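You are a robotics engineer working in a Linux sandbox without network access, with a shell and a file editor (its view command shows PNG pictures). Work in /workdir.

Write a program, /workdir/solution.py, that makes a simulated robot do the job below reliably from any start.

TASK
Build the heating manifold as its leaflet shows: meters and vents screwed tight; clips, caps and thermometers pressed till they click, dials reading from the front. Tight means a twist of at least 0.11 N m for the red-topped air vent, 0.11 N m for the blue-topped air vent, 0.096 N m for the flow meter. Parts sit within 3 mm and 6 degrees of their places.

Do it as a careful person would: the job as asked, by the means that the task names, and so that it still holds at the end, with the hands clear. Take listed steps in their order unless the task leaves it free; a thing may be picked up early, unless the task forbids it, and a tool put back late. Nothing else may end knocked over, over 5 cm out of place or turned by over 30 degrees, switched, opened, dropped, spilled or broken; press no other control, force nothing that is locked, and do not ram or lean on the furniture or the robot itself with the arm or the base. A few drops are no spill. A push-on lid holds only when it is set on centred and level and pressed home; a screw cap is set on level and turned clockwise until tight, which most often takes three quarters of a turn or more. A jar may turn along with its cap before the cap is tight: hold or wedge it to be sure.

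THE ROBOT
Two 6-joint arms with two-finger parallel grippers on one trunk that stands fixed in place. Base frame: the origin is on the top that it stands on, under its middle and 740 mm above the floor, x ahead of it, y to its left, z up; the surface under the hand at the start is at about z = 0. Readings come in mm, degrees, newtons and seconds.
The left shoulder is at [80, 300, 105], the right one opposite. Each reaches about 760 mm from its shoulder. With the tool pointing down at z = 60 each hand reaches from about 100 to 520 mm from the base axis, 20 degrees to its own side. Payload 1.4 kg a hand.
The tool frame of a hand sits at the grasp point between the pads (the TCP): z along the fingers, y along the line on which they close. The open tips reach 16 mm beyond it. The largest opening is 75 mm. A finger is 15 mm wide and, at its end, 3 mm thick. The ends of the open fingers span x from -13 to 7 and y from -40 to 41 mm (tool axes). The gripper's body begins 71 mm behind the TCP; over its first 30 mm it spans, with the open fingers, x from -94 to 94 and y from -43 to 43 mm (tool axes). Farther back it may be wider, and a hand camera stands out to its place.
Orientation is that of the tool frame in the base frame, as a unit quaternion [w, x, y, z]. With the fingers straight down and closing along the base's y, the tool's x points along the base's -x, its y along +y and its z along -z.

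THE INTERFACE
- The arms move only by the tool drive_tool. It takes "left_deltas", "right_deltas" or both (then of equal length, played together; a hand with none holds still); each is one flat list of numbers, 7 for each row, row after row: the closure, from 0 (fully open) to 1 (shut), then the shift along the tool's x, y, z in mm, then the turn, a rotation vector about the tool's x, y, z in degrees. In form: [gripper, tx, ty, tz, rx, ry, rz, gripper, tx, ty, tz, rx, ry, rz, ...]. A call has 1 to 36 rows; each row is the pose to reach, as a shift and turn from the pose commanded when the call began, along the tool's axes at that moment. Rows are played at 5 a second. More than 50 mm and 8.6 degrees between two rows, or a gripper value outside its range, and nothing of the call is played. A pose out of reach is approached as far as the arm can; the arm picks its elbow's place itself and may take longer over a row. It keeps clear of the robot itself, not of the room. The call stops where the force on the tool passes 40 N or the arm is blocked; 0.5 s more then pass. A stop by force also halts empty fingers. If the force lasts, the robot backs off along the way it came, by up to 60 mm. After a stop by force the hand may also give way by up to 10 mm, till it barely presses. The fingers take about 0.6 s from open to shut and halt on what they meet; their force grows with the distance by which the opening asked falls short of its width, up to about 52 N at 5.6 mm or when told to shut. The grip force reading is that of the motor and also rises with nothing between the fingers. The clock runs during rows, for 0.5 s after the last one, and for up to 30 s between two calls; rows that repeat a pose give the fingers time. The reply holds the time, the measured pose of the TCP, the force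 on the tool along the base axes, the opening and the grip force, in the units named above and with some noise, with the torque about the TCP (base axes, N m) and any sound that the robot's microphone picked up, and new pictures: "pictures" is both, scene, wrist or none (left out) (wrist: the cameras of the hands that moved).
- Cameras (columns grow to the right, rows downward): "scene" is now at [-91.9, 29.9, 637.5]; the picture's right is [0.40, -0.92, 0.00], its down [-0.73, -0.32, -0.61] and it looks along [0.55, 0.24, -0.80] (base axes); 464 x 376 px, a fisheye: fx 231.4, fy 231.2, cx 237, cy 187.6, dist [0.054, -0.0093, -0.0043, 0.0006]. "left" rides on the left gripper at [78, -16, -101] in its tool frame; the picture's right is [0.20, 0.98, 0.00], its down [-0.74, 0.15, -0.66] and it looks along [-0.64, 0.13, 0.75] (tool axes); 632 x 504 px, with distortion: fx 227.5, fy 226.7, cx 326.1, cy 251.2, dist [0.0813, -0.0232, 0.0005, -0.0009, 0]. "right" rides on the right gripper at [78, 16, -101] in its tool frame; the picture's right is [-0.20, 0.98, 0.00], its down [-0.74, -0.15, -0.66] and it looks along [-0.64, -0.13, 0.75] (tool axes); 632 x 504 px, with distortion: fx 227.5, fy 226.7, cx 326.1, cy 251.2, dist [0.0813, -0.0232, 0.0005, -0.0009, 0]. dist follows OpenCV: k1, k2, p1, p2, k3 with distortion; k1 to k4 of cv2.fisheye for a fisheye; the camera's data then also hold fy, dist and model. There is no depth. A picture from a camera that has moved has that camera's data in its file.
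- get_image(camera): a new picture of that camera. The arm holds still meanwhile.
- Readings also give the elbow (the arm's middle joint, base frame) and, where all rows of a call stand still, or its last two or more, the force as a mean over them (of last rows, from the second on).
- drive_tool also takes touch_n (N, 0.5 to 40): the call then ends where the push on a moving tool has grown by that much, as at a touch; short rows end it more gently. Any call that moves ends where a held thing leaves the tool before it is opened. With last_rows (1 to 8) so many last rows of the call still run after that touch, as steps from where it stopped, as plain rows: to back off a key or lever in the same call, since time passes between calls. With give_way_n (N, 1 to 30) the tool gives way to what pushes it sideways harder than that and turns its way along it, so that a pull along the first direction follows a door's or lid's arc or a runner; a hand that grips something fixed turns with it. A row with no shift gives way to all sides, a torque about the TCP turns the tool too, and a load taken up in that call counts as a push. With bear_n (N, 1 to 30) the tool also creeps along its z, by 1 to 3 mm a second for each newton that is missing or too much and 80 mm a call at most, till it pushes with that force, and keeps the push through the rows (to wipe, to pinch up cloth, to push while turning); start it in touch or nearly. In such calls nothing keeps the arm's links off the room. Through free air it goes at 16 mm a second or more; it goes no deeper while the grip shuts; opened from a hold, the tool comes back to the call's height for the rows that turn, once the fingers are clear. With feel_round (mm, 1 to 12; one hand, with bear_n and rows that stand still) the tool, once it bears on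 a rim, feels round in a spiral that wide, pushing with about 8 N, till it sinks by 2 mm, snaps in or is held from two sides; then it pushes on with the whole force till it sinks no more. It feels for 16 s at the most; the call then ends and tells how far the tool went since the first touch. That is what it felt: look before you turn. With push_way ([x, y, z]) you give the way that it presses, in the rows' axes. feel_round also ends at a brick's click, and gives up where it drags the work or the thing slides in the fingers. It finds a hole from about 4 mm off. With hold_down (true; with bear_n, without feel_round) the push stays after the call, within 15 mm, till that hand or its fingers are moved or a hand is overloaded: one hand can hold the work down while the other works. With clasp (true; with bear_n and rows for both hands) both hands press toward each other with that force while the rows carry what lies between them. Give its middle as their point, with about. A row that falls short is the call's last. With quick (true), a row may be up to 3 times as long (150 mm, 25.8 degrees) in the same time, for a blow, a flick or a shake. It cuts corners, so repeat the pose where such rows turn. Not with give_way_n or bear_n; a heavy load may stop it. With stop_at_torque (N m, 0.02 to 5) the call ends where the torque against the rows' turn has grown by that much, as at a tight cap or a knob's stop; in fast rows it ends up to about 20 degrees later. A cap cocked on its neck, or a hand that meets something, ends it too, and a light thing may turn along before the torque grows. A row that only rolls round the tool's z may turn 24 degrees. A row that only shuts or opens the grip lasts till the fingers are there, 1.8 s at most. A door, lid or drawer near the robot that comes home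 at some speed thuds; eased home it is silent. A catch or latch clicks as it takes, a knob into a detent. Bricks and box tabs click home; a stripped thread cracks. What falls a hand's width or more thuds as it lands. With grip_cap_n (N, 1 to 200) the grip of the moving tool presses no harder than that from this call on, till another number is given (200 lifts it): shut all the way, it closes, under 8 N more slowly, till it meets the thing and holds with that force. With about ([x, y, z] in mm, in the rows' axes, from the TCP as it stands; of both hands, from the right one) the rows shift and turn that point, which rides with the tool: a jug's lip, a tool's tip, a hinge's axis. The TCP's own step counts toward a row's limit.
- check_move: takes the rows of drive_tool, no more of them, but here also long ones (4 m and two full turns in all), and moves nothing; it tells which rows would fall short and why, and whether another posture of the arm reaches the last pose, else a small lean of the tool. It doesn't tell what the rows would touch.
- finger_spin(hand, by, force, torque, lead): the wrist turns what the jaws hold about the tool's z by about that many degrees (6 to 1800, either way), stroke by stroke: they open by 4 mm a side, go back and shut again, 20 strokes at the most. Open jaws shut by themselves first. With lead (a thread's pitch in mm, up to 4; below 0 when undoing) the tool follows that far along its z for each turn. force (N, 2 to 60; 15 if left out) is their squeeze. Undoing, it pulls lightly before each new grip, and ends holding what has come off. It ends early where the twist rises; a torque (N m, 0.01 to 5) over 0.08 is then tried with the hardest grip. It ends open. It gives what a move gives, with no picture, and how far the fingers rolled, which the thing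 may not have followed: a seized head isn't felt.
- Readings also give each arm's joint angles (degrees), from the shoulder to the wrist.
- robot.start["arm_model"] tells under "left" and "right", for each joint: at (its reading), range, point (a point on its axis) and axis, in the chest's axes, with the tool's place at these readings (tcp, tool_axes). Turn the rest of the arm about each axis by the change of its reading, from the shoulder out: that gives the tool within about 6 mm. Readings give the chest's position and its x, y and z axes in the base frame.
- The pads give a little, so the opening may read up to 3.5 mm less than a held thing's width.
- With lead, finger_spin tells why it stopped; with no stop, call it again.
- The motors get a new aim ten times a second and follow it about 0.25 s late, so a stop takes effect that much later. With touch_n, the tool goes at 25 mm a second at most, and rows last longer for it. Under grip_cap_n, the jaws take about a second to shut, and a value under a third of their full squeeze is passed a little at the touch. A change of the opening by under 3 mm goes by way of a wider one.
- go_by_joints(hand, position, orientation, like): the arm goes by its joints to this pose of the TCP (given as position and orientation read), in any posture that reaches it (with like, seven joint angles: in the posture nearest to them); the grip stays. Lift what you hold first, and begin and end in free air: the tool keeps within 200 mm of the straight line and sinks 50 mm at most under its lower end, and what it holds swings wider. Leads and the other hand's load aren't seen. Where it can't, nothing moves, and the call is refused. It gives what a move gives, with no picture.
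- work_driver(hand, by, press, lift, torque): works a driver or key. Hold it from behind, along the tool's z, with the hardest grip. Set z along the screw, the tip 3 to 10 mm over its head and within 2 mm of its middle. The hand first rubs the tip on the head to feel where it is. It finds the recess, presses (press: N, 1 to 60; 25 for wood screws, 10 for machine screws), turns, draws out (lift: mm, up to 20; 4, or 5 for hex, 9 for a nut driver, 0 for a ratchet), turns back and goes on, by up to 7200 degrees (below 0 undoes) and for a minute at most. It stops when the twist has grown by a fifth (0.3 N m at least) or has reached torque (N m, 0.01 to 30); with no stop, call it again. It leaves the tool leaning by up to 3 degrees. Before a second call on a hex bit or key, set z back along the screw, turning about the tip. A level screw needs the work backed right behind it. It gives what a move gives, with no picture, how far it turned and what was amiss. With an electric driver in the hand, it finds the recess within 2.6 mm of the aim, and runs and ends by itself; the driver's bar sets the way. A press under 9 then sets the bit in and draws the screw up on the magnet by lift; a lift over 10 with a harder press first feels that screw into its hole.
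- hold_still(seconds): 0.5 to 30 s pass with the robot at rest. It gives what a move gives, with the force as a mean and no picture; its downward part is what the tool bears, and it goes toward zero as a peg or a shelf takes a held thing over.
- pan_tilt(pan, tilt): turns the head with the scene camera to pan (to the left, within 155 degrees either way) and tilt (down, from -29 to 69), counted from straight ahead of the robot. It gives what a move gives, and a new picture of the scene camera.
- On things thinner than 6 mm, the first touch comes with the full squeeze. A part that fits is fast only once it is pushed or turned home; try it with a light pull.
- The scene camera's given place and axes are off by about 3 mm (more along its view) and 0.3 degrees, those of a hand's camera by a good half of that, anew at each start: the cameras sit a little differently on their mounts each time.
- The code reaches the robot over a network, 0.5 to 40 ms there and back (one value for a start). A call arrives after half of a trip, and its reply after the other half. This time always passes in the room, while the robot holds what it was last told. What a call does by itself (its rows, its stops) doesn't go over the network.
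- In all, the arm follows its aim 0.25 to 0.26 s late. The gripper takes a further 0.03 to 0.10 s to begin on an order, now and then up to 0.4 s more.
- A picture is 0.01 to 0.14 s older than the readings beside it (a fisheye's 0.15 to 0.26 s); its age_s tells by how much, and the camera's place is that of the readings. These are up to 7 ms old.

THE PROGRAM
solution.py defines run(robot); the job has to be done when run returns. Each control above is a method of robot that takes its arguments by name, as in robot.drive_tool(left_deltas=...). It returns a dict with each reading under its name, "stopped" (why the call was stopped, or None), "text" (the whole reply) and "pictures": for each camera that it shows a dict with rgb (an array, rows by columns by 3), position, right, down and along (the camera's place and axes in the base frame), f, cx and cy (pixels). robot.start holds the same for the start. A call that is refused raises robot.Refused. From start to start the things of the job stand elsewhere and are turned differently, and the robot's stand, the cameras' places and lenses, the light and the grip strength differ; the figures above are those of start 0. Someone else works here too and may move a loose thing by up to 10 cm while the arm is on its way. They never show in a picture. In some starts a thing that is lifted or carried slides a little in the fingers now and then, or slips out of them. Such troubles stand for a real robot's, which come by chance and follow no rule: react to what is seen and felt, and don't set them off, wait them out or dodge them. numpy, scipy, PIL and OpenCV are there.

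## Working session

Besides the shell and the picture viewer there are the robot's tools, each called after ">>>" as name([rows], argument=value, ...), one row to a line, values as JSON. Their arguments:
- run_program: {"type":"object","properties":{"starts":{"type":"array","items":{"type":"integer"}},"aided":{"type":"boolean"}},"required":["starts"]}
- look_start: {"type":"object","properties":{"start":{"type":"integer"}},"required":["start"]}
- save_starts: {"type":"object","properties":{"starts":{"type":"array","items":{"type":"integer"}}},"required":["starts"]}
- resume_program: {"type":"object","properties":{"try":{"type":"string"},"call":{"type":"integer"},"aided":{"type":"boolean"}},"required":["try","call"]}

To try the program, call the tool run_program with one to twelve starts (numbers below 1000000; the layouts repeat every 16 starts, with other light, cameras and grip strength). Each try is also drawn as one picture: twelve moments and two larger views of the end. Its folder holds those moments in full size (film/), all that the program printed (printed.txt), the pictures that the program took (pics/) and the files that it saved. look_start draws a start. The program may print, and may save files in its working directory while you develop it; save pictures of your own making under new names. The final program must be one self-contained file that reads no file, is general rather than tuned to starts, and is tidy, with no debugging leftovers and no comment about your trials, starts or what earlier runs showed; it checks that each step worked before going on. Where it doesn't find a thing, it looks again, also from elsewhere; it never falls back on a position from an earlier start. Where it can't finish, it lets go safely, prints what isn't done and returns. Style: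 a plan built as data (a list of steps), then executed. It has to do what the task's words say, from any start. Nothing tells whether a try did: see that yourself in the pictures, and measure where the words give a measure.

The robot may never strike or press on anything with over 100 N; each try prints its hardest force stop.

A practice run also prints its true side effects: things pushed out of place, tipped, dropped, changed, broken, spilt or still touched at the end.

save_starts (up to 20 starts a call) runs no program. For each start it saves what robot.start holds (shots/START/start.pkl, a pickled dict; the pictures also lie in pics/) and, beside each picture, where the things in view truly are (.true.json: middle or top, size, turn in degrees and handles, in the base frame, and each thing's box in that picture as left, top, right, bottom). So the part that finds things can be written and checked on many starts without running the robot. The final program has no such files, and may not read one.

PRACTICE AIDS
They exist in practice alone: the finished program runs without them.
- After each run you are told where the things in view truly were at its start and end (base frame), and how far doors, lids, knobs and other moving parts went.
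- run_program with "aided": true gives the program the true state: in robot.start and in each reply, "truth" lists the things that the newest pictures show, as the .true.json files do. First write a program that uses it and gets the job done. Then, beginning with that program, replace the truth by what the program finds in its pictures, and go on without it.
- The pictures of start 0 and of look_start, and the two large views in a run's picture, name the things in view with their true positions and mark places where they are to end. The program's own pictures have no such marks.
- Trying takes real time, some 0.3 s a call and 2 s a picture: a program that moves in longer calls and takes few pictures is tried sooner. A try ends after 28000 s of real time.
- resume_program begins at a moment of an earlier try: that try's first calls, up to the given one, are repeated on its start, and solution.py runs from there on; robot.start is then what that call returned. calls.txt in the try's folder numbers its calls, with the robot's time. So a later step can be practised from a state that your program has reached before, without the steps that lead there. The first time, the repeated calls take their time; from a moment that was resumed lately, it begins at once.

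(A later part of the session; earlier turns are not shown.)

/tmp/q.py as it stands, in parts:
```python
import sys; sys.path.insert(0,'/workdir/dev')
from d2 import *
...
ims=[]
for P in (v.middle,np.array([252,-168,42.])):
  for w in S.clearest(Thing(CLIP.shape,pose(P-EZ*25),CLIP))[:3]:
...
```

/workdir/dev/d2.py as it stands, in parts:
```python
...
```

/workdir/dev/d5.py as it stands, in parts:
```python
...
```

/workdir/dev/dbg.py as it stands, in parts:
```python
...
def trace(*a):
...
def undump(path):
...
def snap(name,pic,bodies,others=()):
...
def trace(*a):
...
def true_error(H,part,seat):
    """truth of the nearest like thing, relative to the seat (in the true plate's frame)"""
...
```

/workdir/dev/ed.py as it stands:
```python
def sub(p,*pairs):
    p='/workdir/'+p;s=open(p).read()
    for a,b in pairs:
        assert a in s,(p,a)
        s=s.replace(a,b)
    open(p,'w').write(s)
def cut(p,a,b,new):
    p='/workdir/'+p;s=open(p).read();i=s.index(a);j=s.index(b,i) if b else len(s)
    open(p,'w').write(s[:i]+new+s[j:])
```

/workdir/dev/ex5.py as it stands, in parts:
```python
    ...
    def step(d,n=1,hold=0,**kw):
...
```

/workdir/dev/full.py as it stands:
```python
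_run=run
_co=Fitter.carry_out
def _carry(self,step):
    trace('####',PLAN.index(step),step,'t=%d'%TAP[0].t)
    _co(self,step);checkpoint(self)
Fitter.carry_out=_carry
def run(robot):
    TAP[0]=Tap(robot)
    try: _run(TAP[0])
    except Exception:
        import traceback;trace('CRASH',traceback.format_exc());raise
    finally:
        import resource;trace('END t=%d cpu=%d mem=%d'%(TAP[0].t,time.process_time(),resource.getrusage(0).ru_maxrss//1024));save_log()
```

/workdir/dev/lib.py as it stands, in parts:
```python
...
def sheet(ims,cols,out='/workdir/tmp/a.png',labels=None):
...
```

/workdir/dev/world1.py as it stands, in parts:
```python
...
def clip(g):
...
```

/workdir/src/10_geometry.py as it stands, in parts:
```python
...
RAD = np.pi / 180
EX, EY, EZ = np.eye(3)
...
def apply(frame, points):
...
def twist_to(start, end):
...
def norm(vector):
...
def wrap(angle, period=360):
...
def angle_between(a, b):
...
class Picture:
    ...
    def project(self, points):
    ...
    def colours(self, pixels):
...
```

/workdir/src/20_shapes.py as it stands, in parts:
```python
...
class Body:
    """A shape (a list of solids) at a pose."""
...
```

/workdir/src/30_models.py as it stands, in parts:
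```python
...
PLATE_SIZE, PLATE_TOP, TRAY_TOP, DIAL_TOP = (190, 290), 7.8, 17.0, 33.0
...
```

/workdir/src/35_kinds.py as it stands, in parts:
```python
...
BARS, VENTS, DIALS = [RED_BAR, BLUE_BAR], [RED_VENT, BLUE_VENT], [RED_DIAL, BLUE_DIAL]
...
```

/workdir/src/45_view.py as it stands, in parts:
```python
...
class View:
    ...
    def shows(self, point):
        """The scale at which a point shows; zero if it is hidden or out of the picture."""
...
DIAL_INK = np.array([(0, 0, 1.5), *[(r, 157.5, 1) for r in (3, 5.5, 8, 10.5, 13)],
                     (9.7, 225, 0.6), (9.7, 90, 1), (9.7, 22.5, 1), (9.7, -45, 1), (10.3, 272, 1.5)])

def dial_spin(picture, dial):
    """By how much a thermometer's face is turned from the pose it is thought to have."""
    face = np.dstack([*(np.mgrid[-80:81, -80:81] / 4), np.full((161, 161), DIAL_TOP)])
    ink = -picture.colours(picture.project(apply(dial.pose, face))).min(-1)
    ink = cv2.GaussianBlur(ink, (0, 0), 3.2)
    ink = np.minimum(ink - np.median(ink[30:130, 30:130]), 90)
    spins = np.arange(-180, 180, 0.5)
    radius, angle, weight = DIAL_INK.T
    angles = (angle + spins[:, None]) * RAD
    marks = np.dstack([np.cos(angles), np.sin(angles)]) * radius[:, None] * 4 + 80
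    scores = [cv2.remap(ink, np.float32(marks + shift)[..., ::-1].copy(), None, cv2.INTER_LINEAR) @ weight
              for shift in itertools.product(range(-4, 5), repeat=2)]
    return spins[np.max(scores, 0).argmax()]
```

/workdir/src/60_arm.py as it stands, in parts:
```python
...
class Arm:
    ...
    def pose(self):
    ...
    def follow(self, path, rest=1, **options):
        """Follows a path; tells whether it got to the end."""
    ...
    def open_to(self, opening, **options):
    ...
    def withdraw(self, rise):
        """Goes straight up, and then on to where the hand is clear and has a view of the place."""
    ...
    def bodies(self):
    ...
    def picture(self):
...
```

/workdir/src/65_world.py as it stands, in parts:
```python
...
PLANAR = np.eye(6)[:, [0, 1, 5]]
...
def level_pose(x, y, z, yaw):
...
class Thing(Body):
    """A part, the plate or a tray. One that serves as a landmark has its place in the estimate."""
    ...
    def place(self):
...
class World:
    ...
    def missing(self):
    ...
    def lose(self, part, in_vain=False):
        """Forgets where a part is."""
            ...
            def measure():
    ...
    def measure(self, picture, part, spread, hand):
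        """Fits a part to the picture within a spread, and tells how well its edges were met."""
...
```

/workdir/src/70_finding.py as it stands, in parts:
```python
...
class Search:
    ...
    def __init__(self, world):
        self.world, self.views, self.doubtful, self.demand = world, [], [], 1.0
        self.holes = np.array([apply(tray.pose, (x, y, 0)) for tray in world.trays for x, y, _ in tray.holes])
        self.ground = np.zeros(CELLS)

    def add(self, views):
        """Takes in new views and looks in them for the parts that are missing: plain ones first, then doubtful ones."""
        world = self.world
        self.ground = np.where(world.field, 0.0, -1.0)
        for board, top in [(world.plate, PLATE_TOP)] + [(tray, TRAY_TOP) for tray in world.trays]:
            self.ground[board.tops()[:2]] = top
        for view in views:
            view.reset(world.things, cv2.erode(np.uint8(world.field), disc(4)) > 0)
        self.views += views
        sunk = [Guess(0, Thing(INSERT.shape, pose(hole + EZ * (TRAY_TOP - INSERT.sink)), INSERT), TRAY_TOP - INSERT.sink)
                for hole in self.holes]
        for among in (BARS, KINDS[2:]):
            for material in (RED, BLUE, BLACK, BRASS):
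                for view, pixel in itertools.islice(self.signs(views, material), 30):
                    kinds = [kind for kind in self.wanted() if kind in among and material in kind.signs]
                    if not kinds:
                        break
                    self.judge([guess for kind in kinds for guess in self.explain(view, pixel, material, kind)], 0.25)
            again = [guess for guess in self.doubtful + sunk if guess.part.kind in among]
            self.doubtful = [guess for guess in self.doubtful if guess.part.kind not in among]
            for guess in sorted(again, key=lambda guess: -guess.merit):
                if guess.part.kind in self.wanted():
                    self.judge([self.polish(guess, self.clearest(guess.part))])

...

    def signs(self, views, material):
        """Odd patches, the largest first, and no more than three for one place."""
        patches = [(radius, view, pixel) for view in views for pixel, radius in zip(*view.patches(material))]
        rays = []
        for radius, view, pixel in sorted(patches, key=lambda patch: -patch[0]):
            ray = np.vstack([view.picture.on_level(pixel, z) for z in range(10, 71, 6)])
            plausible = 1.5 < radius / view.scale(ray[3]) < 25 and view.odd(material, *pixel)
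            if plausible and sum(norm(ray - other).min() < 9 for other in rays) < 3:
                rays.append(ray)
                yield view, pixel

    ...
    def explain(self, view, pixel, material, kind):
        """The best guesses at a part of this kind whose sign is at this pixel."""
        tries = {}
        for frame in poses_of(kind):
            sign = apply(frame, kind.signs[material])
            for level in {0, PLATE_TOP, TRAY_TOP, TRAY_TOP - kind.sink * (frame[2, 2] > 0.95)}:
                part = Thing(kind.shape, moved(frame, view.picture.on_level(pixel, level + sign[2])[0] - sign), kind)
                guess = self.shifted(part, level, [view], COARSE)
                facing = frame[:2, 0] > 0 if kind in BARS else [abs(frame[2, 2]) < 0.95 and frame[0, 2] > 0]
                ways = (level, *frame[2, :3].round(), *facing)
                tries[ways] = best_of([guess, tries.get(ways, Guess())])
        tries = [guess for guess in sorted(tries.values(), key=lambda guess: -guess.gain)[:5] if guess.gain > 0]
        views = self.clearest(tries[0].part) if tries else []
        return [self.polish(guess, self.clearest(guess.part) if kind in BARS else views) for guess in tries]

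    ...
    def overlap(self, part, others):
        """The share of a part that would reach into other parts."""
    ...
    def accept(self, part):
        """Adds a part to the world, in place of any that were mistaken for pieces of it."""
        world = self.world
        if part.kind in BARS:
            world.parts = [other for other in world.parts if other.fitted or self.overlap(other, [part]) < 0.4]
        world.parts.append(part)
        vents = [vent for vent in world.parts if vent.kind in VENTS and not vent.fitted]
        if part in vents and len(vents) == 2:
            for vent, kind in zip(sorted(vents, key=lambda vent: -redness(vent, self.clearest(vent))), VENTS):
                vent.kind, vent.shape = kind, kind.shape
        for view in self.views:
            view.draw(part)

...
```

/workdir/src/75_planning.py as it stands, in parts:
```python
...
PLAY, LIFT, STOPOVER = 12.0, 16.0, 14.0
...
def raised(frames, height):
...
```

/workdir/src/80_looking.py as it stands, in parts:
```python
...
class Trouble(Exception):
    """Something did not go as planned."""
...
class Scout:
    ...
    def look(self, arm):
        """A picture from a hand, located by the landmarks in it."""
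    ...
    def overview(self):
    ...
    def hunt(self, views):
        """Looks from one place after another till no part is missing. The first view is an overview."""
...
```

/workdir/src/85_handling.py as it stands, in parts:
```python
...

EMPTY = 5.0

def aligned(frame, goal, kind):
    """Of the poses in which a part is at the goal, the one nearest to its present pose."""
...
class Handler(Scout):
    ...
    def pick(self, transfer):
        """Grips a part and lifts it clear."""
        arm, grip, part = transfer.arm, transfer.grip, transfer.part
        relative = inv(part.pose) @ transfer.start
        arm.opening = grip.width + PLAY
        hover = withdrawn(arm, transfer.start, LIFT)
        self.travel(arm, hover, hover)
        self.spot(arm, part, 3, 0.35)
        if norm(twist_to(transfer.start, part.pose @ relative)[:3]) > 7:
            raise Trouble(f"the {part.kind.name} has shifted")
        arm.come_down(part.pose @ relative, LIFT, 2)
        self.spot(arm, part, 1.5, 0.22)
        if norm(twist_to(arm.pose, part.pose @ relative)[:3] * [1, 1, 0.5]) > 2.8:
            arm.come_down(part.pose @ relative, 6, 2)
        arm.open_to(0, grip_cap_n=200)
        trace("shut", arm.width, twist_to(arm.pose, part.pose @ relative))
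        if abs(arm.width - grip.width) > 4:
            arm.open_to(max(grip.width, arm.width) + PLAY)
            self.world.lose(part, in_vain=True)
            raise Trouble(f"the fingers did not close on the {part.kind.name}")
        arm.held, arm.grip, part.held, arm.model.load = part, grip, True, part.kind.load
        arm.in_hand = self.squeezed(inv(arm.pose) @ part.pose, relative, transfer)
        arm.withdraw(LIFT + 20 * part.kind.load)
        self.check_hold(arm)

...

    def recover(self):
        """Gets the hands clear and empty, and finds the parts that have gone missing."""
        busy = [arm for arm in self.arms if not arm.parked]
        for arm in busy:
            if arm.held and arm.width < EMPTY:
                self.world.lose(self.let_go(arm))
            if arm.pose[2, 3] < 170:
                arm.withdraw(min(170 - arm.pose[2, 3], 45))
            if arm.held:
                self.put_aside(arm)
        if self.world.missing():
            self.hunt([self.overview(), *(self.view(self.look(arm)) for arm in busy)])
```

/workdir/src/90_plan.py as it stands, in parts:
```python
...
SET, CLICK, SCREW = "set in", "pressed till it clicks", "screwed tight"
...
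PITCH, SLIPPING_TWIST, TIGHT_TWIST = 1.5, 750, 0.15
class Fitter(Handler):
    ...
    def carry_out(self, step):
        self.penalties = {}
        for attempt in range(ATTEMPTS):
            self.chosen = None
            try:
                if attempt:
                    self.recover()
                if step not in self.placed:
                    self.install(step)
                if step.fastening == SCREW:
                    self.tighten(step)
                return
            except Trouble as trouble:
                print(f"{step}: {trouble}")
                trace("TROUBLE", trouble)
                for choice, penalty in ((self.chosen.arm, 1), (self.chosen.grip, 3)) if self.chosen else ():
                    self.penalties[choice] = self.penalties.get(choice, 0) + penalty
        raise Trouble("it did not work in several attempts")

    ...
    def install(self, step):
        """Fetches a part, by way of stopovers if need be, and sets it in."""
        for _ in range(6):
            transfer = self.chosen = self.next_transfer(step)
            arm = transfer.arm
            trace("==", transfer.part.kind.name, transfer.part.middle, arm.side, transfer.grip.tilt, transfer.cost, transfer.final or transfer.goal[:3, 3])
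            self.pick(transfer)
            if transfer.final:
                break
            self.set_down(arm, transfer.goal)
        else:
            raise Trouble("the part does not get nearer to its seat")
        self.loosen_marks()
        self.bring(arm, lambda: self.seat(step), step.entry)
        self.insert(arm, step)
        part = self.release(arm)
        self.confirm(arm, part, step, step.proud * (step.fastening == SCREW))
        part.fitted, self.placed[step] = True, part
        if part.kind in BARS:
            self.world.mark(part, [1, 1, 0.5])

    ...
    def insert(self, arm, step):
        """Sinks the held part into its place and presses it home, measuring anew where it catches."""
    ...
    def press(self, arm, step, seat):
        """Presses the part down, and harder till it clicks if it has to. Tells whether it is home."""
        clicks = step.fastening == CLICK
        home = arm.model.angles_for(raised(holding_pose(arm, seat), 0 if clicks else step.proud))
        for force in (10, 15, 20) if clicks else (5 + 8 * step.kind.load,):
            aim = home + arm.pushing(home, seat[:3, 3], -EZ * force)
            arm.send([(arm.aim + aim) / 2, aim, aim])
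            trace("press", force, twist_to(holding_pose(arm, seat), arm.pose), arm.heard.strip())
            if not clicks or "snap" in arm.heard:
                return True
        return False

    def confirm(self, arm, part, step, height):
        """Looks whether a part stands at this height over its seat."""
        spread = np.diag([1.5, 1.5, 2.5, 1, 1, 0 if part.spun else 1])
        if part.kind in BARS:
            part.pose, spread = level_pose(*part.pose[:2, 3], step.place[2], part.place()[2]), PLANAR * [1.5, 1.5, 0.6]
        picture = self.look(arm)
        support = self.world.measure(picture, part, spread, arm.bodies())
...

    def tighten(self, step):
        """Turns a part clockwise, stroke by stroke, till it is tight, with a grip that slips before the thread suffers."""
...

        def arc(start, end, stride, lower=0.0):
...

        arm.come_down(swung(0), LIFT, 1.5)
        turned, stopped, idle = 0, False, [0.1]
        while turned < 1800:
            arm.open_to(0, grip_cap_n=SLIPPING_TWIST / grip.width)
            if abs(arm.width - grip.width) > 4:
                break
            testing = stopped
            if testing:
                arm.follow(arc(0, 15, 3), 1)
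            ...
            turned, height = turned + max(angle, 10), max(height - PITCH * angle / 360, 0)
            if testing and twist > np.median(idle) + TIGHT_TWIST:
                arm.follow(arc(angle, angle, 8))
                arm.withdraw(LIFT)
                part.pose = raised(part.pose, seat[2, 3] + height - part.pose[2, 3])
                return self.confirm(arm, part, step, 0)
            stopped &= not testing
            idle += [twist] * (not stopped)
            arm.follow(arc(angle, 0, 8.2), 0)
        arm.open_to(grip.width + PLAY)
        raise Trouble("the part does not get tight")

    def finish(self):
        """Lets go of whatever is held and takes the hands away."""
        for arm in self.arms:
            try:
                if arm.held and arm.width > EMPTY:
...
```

View /workdir/tmp/a.png

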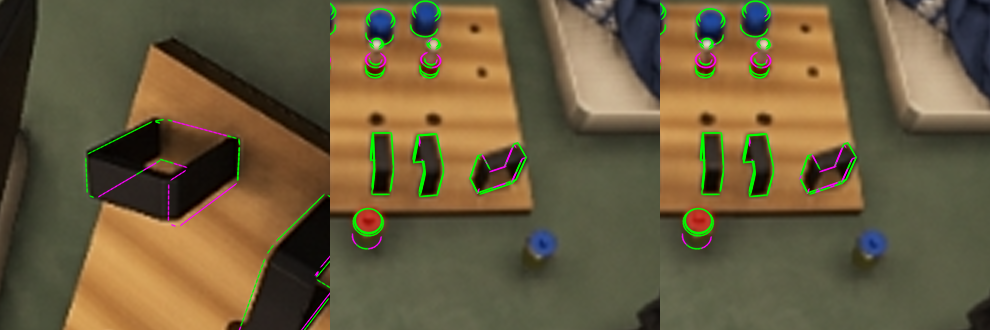

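```bash
cd /workdir/dev && export OMP_NUM_THREADS=1 OPENBLAS_NUM_THREADS=1; cat > /tmp/e.py <<'E'
import sys; sys.path.insert(0,'/workdir/dev')
from ed import *
sub('src/70_finding.py',('[part]) < 0.4]','[part]) < 0.15]'),
('''        tries = [guess for guess in sorted(tries.values(), key=lambda guess: -guess.gain)[:5] if guess.gain > 0]
''','''        tries = sorted((guess for guess in tries.values() if guess.gain > 0), key=lambda guess: -guess.gain)
        tries = tries[:4] + [guess for guess in tries[4:] if guess.part.upright][:2]
'''))
E
python /tmp/e.py; sed -i 's/^b=\[p for.*//; s/^print(b.pose.*//; s/for P in (v.middle,np/for P in (np/; s/42.\])):/42.]),):/' /tmp/q.py; python /tmp/q.py
```

```text
   offer red vent [302. 620.  31.] [-1. -0.  0.] 0.37 0.26
   offer red vent [290. 615.  31.] [ 0.7 -0.7  0. ] 0.41 0.24
   offer red vent [290. 615.  31.] [ 0.7 -0.7  0. ] 0.40 0.23
   offer red vent [288. 615.  31.] [ 0.7 -0.7  0. ] 0.40 0.21
   offer red vent [295. 619.  31.] [ 0.9 -0.3  0. ] 0.44 0.29
   offer red vent [303. 621.  31.] [1.  0.2 0. ] 0.43 0.21
   offer clip [ 253. -171.   42.] [0. 0. 1.] 0.70 0.90
   offer red vent [467. 630.  31.] [ 1.  -0.2  0. ] 0.85 0.43
   offer red vent [454. 609.  46.] [0. 0. 1.] 0.58 0.24
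0 ['red bar']
1 ['red bar']
2 ['red bar']
3 ['red bar']
4 ['red bar']
5 ['red bar']
6 ['red bar']
   offer red bar [334. 609.  42.] [0. 0. 1.] 0.56 0.57
7 ['blue vent']
```

```bash
cd /workdir && for s in 21 22 23 24; do awk '/turning/{printf "\n%s %s %s: ",$3,$4,$5} / turn /{ if ($5=="True" || $3>1000) printf "(%d+%d %s %d) ",$3,$4,substr($5,1,1),$6}' runs/019_start$s/trace.txt; done; echo; grep -h " turn " runs/019_start22/trace.txt | head -14 | cut -c1-120
```

```text
left 22.50 120: (959+118 T 1) (1077+12 T 49) 
left 22.50 120: (1079+1 T -14) (1089+12 T 34) 
left 7.50 120: (1074+8 T -10) (1084+11 T 48) 
right 22.50 120: (1080+3 T -8) (1090+12 T 38) 
left 7.50 120: (1073+10 T -20) (1083+11 T 38) 
left 15.00 120: (1078+2 T -17) (1088+12 T 33) 
left 22.50 120: (1078+3 T 2) (1088+13 T 24) (1102+1 T -22) (1112+13 T 24) (1125+2 T -23) (1135+13 T 20) (1148+2 T -11) (1158+13 T 28) 
left 15.00 120: (1079+4 T -14) (1089+12 T 30) 
left 22.50 120: (1080+7 T -13) (1090+12 T 39) 
left 22.50 120: (1079+4 T -12) (1089+13 T 17) (1102+0 T -17) (1112+13 T 15) (1125+1 T -19) (1135+13 T 21) (1148+0 T -15) (1158+13 T 20) (1172+0 T -13) (1182+13 T 18) (1195+0 T -17) (1205+13 T 27) 
left 15.00 120: (1078+3 T -7) (1088+12 T 40) 
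left 15.00 120: (1078+4 T -12) (1088+13 T 32) 
left 15.00 120: (1078+2 T -11) (1088+11 T 40) 
left 22.50 120: (1078+3 T -21) (1088+12 T 30) 
left 22.50 120: (1081+8 T -22) (1091+12 T 47) 
left 15.00 120: (1076+2 T -7) (1086+11 T 41) 
left 22.50 120: (1079+2 T -2) (1089+12 T 27) 
left 7.50 120: (1074+10 T -13) (1084+12 T 24) (1097+1 T -18) (1107+13 T 24) (1120+1 T -3) (1130+12 T 28) 
left 22.50 120: (1077+7 T -13) (1087+11 T 40) 
right 30.00 120: (1077+2 T -14) (1087+12 T 47) 
164  turn 0 119.66 False 7.00 [-0.0 1.2 0.5] 20.20 T[0 -0 4 yaw -134 tilt 0]
168  turn 119.66 119.93 False 4.00 [0.3 0.1 0.5] 20.10 T[0 1 4 yaw 105 tilt 0]
172  turn 239.59 119.95 False 8.00 [-0.0 -0.4 -0.1] 20.50 T[0 -0 3 yaw -15 tilt 0]
176  turn 359.54 119.67 False 7.00 [0.3 -0.5 0.3] 20.20 T[0 -0 3 yaw -134 tilt 0]
180  turn 479.21 119.65 False 9.00 [-0.2 0.2 0.4] 20.50 T[-1 -0 2 yaw 106 tilt 0]
184  turn 598.86 120.11 False 9.00 [0.3 -0.0 0.7] 20.20 T[0 -0 2 yaw -14 tilt 0]
188  turn 718.97 119.99 False 8.00 [-0.0 0.1 -0.0] 20.00 T[0 -0 1 yaw -134 tilt 0]
192  turn 838.95 120.10 False 10.00 [-0.1 -1.9 0.8] 20.10 T[0 -0 1 yaw 105 tilt 0]
196  turn 959.05 119.10 False 11.00 [0.2 -1.3 0.7] 20.10 T[0 -0 0 yaw -14 tilt 0]
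200  turn 1078.15 2.90 True -17.00 [0.9 0.2 0.9] 20.30 T[0 -0 0 yaw -9 tilt 0]
204  turn 1088.15 12.66 True 33.00 [-0.1 -0.9 0.1] 20.50 T[0 -0 0 yaw -15 tilt 0]
229  turn 0 120.02 False 3.00 [0.7 0.5 -2.1] 20.50 T[0 -0 4 yaw -135 tilt 0]
233  turn 120.02 120.17 False 12.00 [1.4 -1.3 -1.1] 20.50 T[0 -0 4 yaw 104 tilt 0]
237  turn 240.19 119.86 False 14.00 [0.8 -0.8 -0.1] 20.40 T[0 -0 3 yaw -15 tilt 0]
```

```bash
cd /workdir/dev && export OMP_NUM_THREADS=1 OPENBLAS_NUM_THREADS=1; cat snapv.py; cat > /tmp/q.py <<'E'
import sys; sys.path.insert(0,'/workdir/dev')
from snapv import *
def scores(picture,dial):
    face = np.dstack([*(np.mgrid[-80:81, -80:81] / 4), np.full((161, 161), DIAL_TOP)])
    ink = -picture.colours(picture.project(apply(dial.pose, face))).min(-1);raw=ink
    ink = cv2.GaussianBlur(ink, (0, 0), 3.2)
    ink = np.minimum(ink - np.median(ink[30:130, 30:130]), 90)
    spins = np.arange(-180, 180, 0.5)
    radius, angle, weight = DIAL_INK.T
    angles = (angle + spins[:, None]) * RAD
    marks = np.dstack([np.cos(angles), np.sin(angles)]) * radius[:, None] * 4 + 80
    sc = np.max([cv2.remap(ink, np.float32(marks + shift)[..., ::-1].copy(), None, cv2.INTER_LINEAR) @ weight for shift in itertools.product(range(-4, 5), repeat=2)],0)
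    b=sc.argmax();return spins[b],sc[b],sc[abs(wrap(spins-spins[b]))>20].max(),raw
ims=[];lab=[]
for f in sorted(glob.glob('/workdir/runs/019_start2[1-4]/snaps/*')):
    if int(f.split('/')[-1][:4])<560: continue
    p,B,O=undump(f)
    if not any(B[0][0] is k.shape for k in DIALS): continue
    p.smooth=cv2.GaussianBlur(p.rgb.astype(np.float32),(0,0),0.6)
    d=Body(*B[0]);s,a,b,raw=scores(p,d);m=apply(d.pose,EZ*30)
    lab.append('%s %.0f %.2f'%(f.split('_')[-1][:4],s,a/b));ims.append(cv2.cvtColor(np.uint8(np.clip(-raw,0,255)),cv2.COLOR_GRAY2BGR))
    print(f[-25:],'%.0f %.0f %.2f ang %.0f d %.0f'%(s,a,a/b,angle_between(p.pose[:3,3]-m,d.pose[:3,2]),norm(p.pose[:3,3]-m)))
sheet(ims,8,labels=lab)
E
python /tmp/q.py
```

```text
from lib import *
os.chdir('/workdir/tmp');exec(open('/workdir/dev/dbg.py').read());os.chdir('/workdir')
def loadsnap(f):
    p,B,O=undump(f);p.smooth=cv2.GaussianBlur(p.rgb.astype(np.float32),(0,0),0.6)
    return p,[Body(*b) for b in B],[Body(*b) for b in O]
def tile(f,size=330,raw=False):
    p,B,O=loadsnap(f);px=np.clip(p.project(B[0].edges(p.pose[:3,3])[0]),0,p.size);c=(px.min(0)+px.max(0))/2;h=max(np.ptp(px,axis=0).max()/2+18,45)
    sc=size/2/h
    im=overlay(p,[] if raw else B,O,sc,(c[0]-h,c[1]-h,c[0]+h,c[1]+h),flip=True)
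    return cv2.resize(im,(size,size))
if __name__=='__main__':
    fs=[f for a in sys.argv[1:] for f in sorted(glob.glob(a))]
    sheet([tile(f) for f in fs],4,labels=[os.path.basename(f)[:-4] for f in fs])
art21/snaps/0613_spot.pkl 0 754 1.76 ang 38 d 188
art21/snaps/0615_spot.pkl -0 450 1.10 ang 52 d 134
rt21/snaps/0619_gauge.pkl 0 474 1.45 ang 52 d 135
21/snaps/0629_confirm.pkl 0 828 1.52 ang 38 d 185
art21/snaps/0631_spot.pkl 0 731 1.80 ang 37 d 186
art21/snaps/0633_spot.pkl 0 153 1.41 ang 51 d 133
rt21/snaps/0637_gauge.pkl 0 517 1.13 ang 52 d 133
rt21/snaps/0640_gauge.pkl -0 500 1.09 ang 52 d 133
21/snaps/0650_confirm.pkl 0 817 1.63 ang 37 d 185
art22/snaps/0654_spot.pkl 0 882 1.65 ang 38 d 188
art22/snaps/0656_spot.pkl 0 341 1.64 ang 52 d 134
rt22/snaps/0660_gauge.pkl 0 320 1.76 ang 53 d 136
22/snaps/0672_confirm.pkl 0 894 1.73 ang 38 d 187
art22/snaps/0674_spot.pkl 0 862 1.57 ang 37 d 186
art22/snaps/0676_spot.pkl 0 208 1.28 ang 52 d 133
rt22/snaps/0680_gauge.pkl 0 264 1.48 ang 53 d 135
22/snaps/0690_confirm.pkl 0 812 1.61 ang 38 d 187
art23/snaps/0618_spot.pkl -0 768 1.35 ang 37 d 187
art23/snaps/0620_spot.pkl 0 184 1.44 ang 51 d 133
rt23/snaps/0624_gauge.pkl 0 169 1.80 ang 52 d 135
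23/snaps/0633_confirm.pkl 0 845 1.50 ang 37 d 186
art23/snaps/0635_spot.pkl 0 751 1.30 ang 36 d 186
art23/snaps/0637_spot.pkl 0 128 1.14 ang 52 d 132
rt23/snaps/0641_gauge.pkl 0 132 1.40 ang 53 d 134
23/snaps/0651_confirm.pkl 0 817 1.42 ang 37 d 185
art24/snaps/0634_spot.pkl 0 573 1.29 ang 50 d 176
art24/snaps/0636_spot.pkl -0 116 1.40 ang 66 d 135
rt24/snaps/0640_gauge.pkl 0 87 1.53 ang 65 d 137
24/snaps/0650_confirm.pkl 0 614 1.62 ang 48 d 183
art24/snaps/0652_spot.pkl 0 661 1.56 ang 37 d 186
art24/snaps/0654_spot.pkl 0 157 1.13 ang 52 d 133
rt24/snaps/0658_gauge.pkl 0 187 1.40 ang 53 d 135
24/snaps/0668_confirm.pkl 0 631 1.63 ang 37 d 185
```

View /workdir/tmp/a.png

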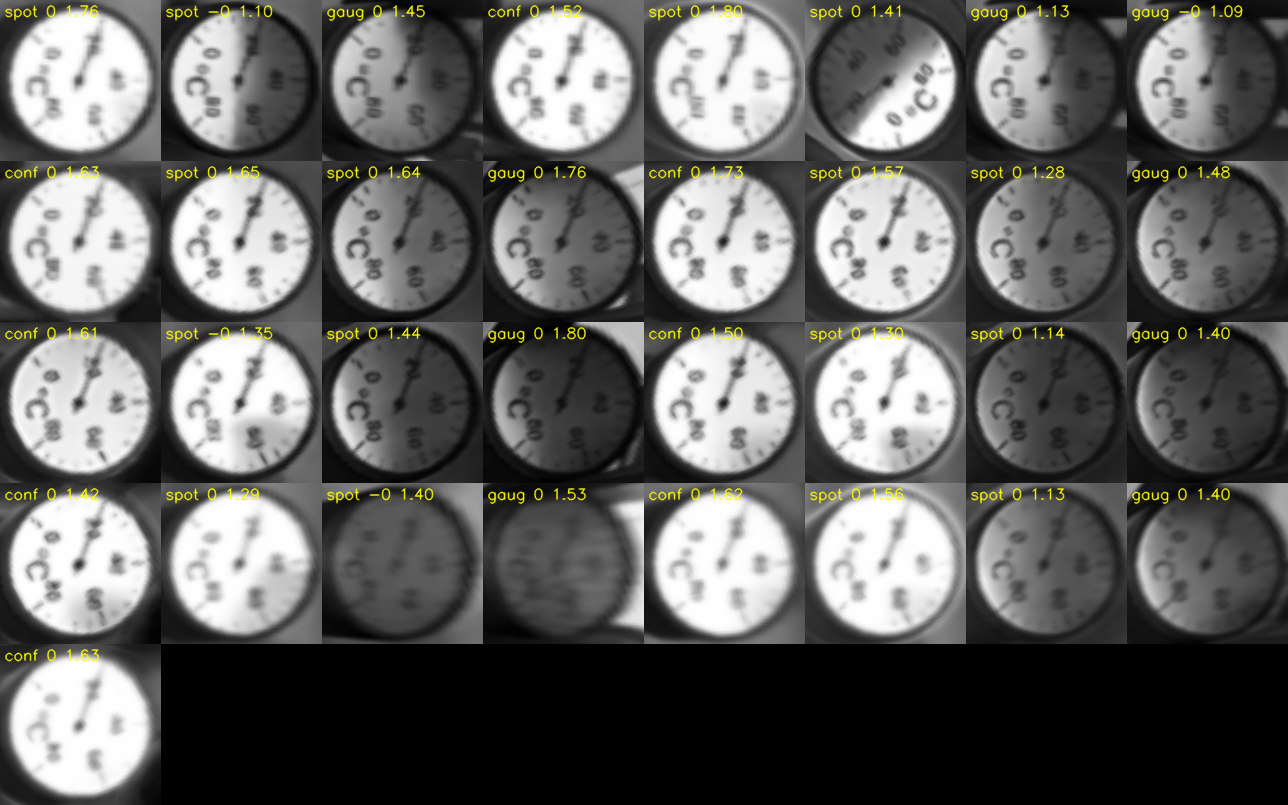

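```bash
cd /workdir/dev && export OMP_NUM_THREADS=1 OPENBLAS_NUM_THREADS=1; python - <<'E'
s=open('/tmp/q.py').read()
a=s.index("    ink = -picture");b=s.index("    spins =")
s=s[:a]+'''    light = np.float32(np.log(picture.colours(picture.project(apply(dial.pose, face))).mean(-1) + 8))
    ink = cv2.morphologyEx(cv2.GaussianBlur(light, (0, 0), 1.5), cv2.MORPH_BLACKHAT, cv2.getStructuringElement(cv2.MORPH_ELLIPSE, (K, K)))
    ink = cv2.GaussianBlur(np.sqrt(ink+1e-3), (0, 0), 2.5);ink-=np.median(ink[30:130,30:130]);raw=-255+ink*600
'''+s[b:]
s=s.replace("import sys;","import sys;K=int(sys.argv[1]);").replace("    print(f[-25:]","    0 and print(f[-25:]")+"\nprint(' | '.join(l[5:] for l in lab))"
open('/tmp/q.py','w').write(s)
E
python /tmp/q.py 17;python /tmp/q.py 35;  python /tmp/q.py 25
```

```text
0 1.55 | -0 1.45 | 0 1.47 | 0 1.48 | 0 1.52 | 144 1.47 | 0 1.45 | 0 1.44 | 0 1.51 | 0 1.62 | 0 1.52 | 0 1.55 | 0 1.59 | -0 1.60 | 0 1.59 | 0 1.60 | -1 1.55 | -0 1.58 | 0 1.55 | -0 1.64 | -0 1.60 | -1 1.48 | -0 1.67 | -0 1.59 | -0 1.49 | 1 1.49 | -0 1.50 | 0 1.27 | 0 1.53 | 0 1.54 | -0 1.63 | 0 1.59 | 0 1.49
0 1.56 | -0 1.52 | -1 1.44 | 0 1.46 | 0 1.56 | 144 1.55 | 0 1.46 | 0 1.47 | -1 1.49 | 0 1.56 | 0 1.46 | 0 1.54 | 0 1.55 | -0 1.55 | -0 1.46 | -0 1.62 | -1 1.52 | -0 1.61 | 0 1.45 | -1 1.75 | -0 1.52 | -1 1.49 | -0 1.59 | -0 1.67 | 0 1.46 | 1 1.46 | 0 1.60 | 0 1.07 | 0 1.46 | 0 1.46 | -0 1.57 | -1 1.64 | 0 1.48
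0 1.54 | -0 1.48 | 0 1.40 | -0 1.47 | 0 1.54 | 144 1.48 | 0 1.42 | 0 1.43 | -1 1.50 | 0 1.58 | 0 1.50 | 0 1.50 | 0 1.56 | -0 1.57 | 0 1.52 | -0 1.56 | -1 1.54 | -0 1.59 | 0 1.46 | -0 1.66 | -0 1.53 | -1 1.48 | -0 1.60 | -0 1.57 | -0 1.48 | 1 1.45 | -0 1.57 | 0 1.11 | 0 1.48 | 0 1.45 | -0 1.57 | -1 1.55 | 0 1.47
```

View /workdir/tmp/a.png

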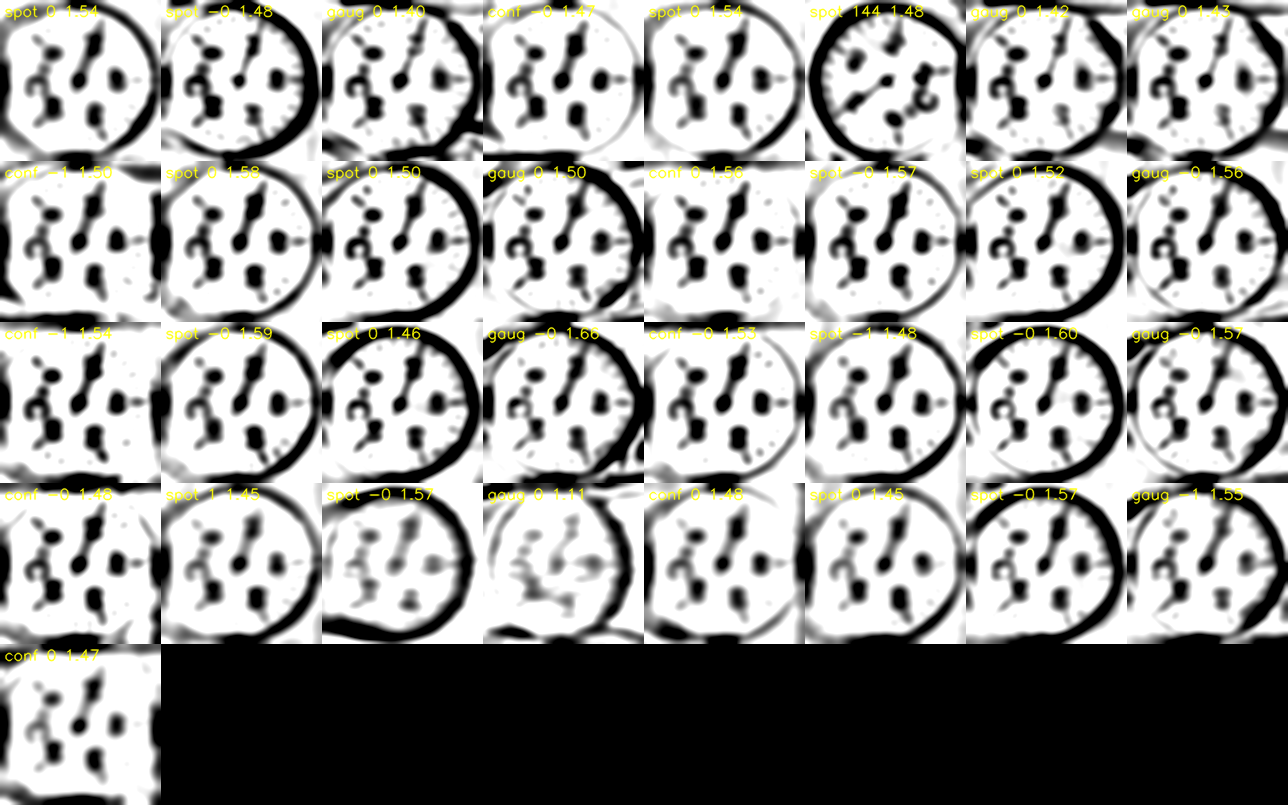

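```bash
cd /workdir/dev && export OMP_NUM_THREADS=1 OPENBLAS_NUM_THREADS=1; cat > /tmp/e.py <<'E'
import sys; sys.path.insert(0,'/workdir/dev')
from ed import *
cut('src/45_view.py','def dial_spin','','''def dial_spin(picture, dial):
    """By how much a thermometer's face is turned from the pose it is thought to have; zero if it is not legible."""
    face = np.dstack([*(np.mgrid[-80:81, -80:81] / 4), np.full((161, 161), DIAL_TOP)])
    light = np.float32(np.log(picture.colours(picture.project(apply(dial.pose, face))).mean(-1) + 8))
    brush = cv2.getStructuringElement(cv2.MORPH_ELLIPSE, (17, 17))
    ink = cv2.morphologyEx(cv2.GaussianBlur(light, (0, 0), 1.5), cv2.MORPH_BLACKHAT, brush)
    ink = cv2.GaussianBlur(np.sqrt(ink + 1e-3), (0, 0), 2.5)
    ink -= np.median(ink[30:130, 30:130])
    spins = np.arange(-180, 180, 0.5)
    radius, angle, weight = DIAL_INK.T
    angles = (angle + spins[:, None]) * RAD
    marks = np.dstack([np.cos(angles), np.sin(angles)]) * radius[:, None] * 4 + 80
    scores = np.max([cv2.remap(ink, np.float32(marks + shift)[..., ::-1].copy(), None, cv2.INTER_LINEAR) @ weight
                     for shift in itertools.product(range(-4, 5), repeat=2)], 0)
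    spin = spins[scores.argmax()]
    return spin if scores.max() > 1.22 * scores[abs(wrap(spins - spin)) > 20].max() else 0.0
''')
sub('src/70_finding.py',('''        self.world, self.views, self.doubtful, self.demand = world, [], [], 1.0
''','''        self.world, self.views, self.fresh, self.doubtful, self.demand = world, [], [], [], 1.0
'''),('''        self.views += views
''','''        self.views, self.fresh = self.views + views, views
'''),('self.signs(views, material)','self.signs(material)'),
('''    def signs(self, views, material):
        """Odd patches, the largest first, and no more than three for one place."""
        patches = [(radius, view, pixel) for view in views for''','''    def signs(self, material):
        """Odd patches in the fresh views, the largest first, and no more than three for one place."""
        patches = [(radius, view, pixel) for view in self.fresh for'''),
('''        if part.kind in BARS:
            world.parts = [other for other in world.parts if other.fitted or self.overlap(other, [part]) < 0.15]
''','''        for other in world.parts[:]:
            if part.kind in BARS and not other.fitted and self.overlap(other, [part]) > 0.15:
                world.parts.remove(other)
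                self.fresh = self.views
'''))
sub('src/85_handling.py',('''        if norm(twist_to(transfer.start, part.pose @ relative)[:3]) > 7:
''','''        if norm(twist_to(transfer.start, part.pose @ relative) * [1, 1, 1, 0.6, 0.6, 0.6]) > 8:
'''),
('''    def recover(self):
        """Gets the hands clear and empty, and finds the parts that have gone missing."""
''','''    def recover(self, suspect):
        """Gets the hands clear and empty, and finds the parts that have gone missing. One may be where suspect is."""
'''),
('''        if self.world.missing():
            self.hunt([self.overview(), *(self.view(self.look(arm)) for arm in busy)])''',
'''        views = [self.view(self.look(arm)) for arm in busy if self.world.missing()]
        for view in views:
            if suspect.kind in self.world.missing() and view.shows(suspect.middle) > 0.8:
                spread = np.diag([1, 1, 3, 1, 1, 0])
                support = self.world.measure(view.picture, suspect, spread, view.robot)
                trace("suspect", support)
                self.world.parts += [suspect] * bool(support > PRESENT)
        if self.world.missing():
            self.hunt([self.overview(), *views])'''),
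('EMPTY = 5.0','EMPTY, PRESENT = 5.0, 0.42'))
sub('src/90_plan.py',('''                    self.recover()
''','''                    self.recover(Thing(step.kind.shape, raised(self.seat(step), step.proud), step.kind))
'''),('(10, 15, 20) if clicks','(10, 15, 20, 26) if clicks'),
('''        self.confirm(arm, part, step, step.proud * (step.fastening == SCREW))
''','''        self.confirm(arm, part, step)
'''),
('''            arm.open_to(0, grip_cap_n=SLIPPING_TWIST / grip.width)
''','''            arm.open_to(0, grip_cap_n=squeeze)
'''),
('''        turned, stopped, idle = 0, False, [0.1]
''','''        turned, stopped, testing, idle, squeeze = 0, False, False, [0.1], SLIPPING_TWIST / grip.width
'''),
('''            testing = stopped
''','''            testing = not testing and (stopped or height <= 0)
'''),
('''            if testing and twist > np.median(idle) + TIGHT_TWIST:
                arm.follow(arc(angle, angle, 8))
                arm.withdraw(LIFT)
                part.pose = raised(part.pose, seat[2, 3] + height - part.pose[2, 3])
                return self.confirm(arm, part, step, 0)
            stopped &= not testing
            idle += [twist] * (not stopped)
''','''            part.pose = raised(part.pose, seat[2, 3] + height - part.pose[2, 3])
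            if testing and twist > np.median(idle) + TIGHT_TWIST:
                arm.follow(arc(angle, angle, 8))
                arm.withdraw(LIFT)
                support, error = self.inspect(arm, part, step, 0)
                if support > PRESENT and error[2] > 3.5:
                    raise Trouble("the part binds before it is home")
                part.pose = aligned(part.pose, self.seat(step), part.kind)
                return
            squeeze *= 1.15 if testing else 1
            idle += [twist] * (height > 1 and not (stopped or testing))
'''))
cut('src/90_plan.py','    def confirm(self','    def tighten(self','''    def inspect(self, arm, part, step, height):
        """Looks at a part that should stand at this height over its seat: how plain it is, and how far off."""
        spread = np.diag([1.5, 1.5, 2.5, 1, 1, 0 if part.spun else 1])
        if part.kind in BARS:
            part.pose, spread = level_pose(*part.pose[:2, 3], step.place[2], part.place()[2]), PLANAR * [1.5, 1.5, 0.6]
        picture = self.look(arm)
        support = self.world.measure(picture, part, spread, arm.bodies())
        seat = raised(self.seat(step), height)
        error = twist_to(aligned(part.pose, seat, part.kind), part.pose)
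        snap("confirm", picture, [part], self.world.things + arm.bodies())
        trace("confirm", support, error, true_error(self, part, seat))
        return support, error

    def confirm(self, arm, part, step):
        """Makes sure that a part that was let go has stayed in its place. One that has clicked is fast."""
        height = step.proud * (step.fastening == SCREW)
        support, error = self.inspect(arm, part, step, height)
        if step.fastening != CLICK:
            if support < 0.3:
                self.world.lose(part)
                raise Trouble(f"the {part.kind.name} has not stayed in its place")
            if norm(error[:2]) > 3.5 or error[2] > 3.5 or norm(error[3:]) > 5:
                raise Trouble(f"the {part.kind.name} does not sit right")
        if part.kind not in BARS:
            part.pose = aligned(part.pose, raised(self.seat(step), height), part.kind)

''')
E
python /tmp/e.py; sed -n '/def tighten/,/def finish/p' ../src/90_plan.py | tail -42
```

```text
        self.look(arm)
        relative, seat = pose(-part.pose[:3, 3]) @ stroke.start, self.seat(step)
        height = part.pose[2, 3] - seat[2, 3]

        def swung(angle, lower=0.0):
            return pose(seat[:3, 3] + EZ * (height - lower), rot(-EZ * angle)) @ relative

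        def arc(start, end, stride, lower=0.0):
            angles = np.linspace(start, end, int(abs(end - start) / stride) + 2)[1:]
            return [arm.model.angles_for(swung(angle, lower)) for angle in angles]

        arm.come_down(swung(0), LIFT, 1.5)
        turned, stopped, testing, idle, squeeze = 0, False, False, [0.1], SLIPPING_TWIST / grip.width
        while turned < 1800:
            arm.open_to(0, grip_cap_n=squeeze)
            if abs(arm.width - grip.width) > 4:
                break
            testing = not testing and (stopped or height <= 0)
            if testing:
                arm.follow(arc(0, 15, 3), 1)
            else:
                stopped = not arm.follow(arc(0, stroke.span, 7.6, 1.5), 0, stop_at_torque=0.2)
            twist, angle = arm.reply[arm.side + "_torque"][2], -twist_to(swung(0), arm.pose)[5]
            trace(" turn", turned, angle, stopped, twist * 100, twist_to(swung(angle), arm.pose)[:3], arm.width, true_error(self, part, seat))
            arm.open_to(grip.width + PLAY)
            turned, height = turned + max(angle, 10), max(height - PITCH * angle / 360, 0)
            part.pose = raised(part.pose, seat[2, 3] + height - part.pose[2, 3])
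            if testing and twist > np.median(idle) + TIGHT_TWIST:
                arm.follow(arc(angle, angle, 8))
                arm.withdraw(LIFT)
                support, error = self.inspect(arm, part, step, 0)
                if support > PRESENT and error[2] > 3.5:
                    raise Trouble("the part binds before it is home")
                part.pose = aligned(part.pose, self.seat(step), part.kind)
                return
            squeeze *= 1.15 if testing else 1
            idle += [twist] * (height > 1 and not (stopped or testing))
            arm.follow(arc(angle, 0, 8.2), 0)
        arm.open_to(grip.width + PLAY)
        raise Trouble("the part does not get tight")

    def finish(self):
```

```bash
cd /workdir && cat dev/mk.sh && dev/mk.sh dev/aid.py dev/dbg.py dev/full.py && python -m py_compile solution.py; du -sh runs; df -h /workdir | tail -1; free -m | head -2
```

```text
#!/bin/bash
cd /workdir; cat src/*.py "$@" > solution.py; python -c "import ast;ast.parse(open('solution.py').read())"
3.1G	runs
/dev/vda        252G  5.1G   77G   7% /
               total        used        free      shared  buff/cache   available
Mem:            3984         361        3405          13         449        3623
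```

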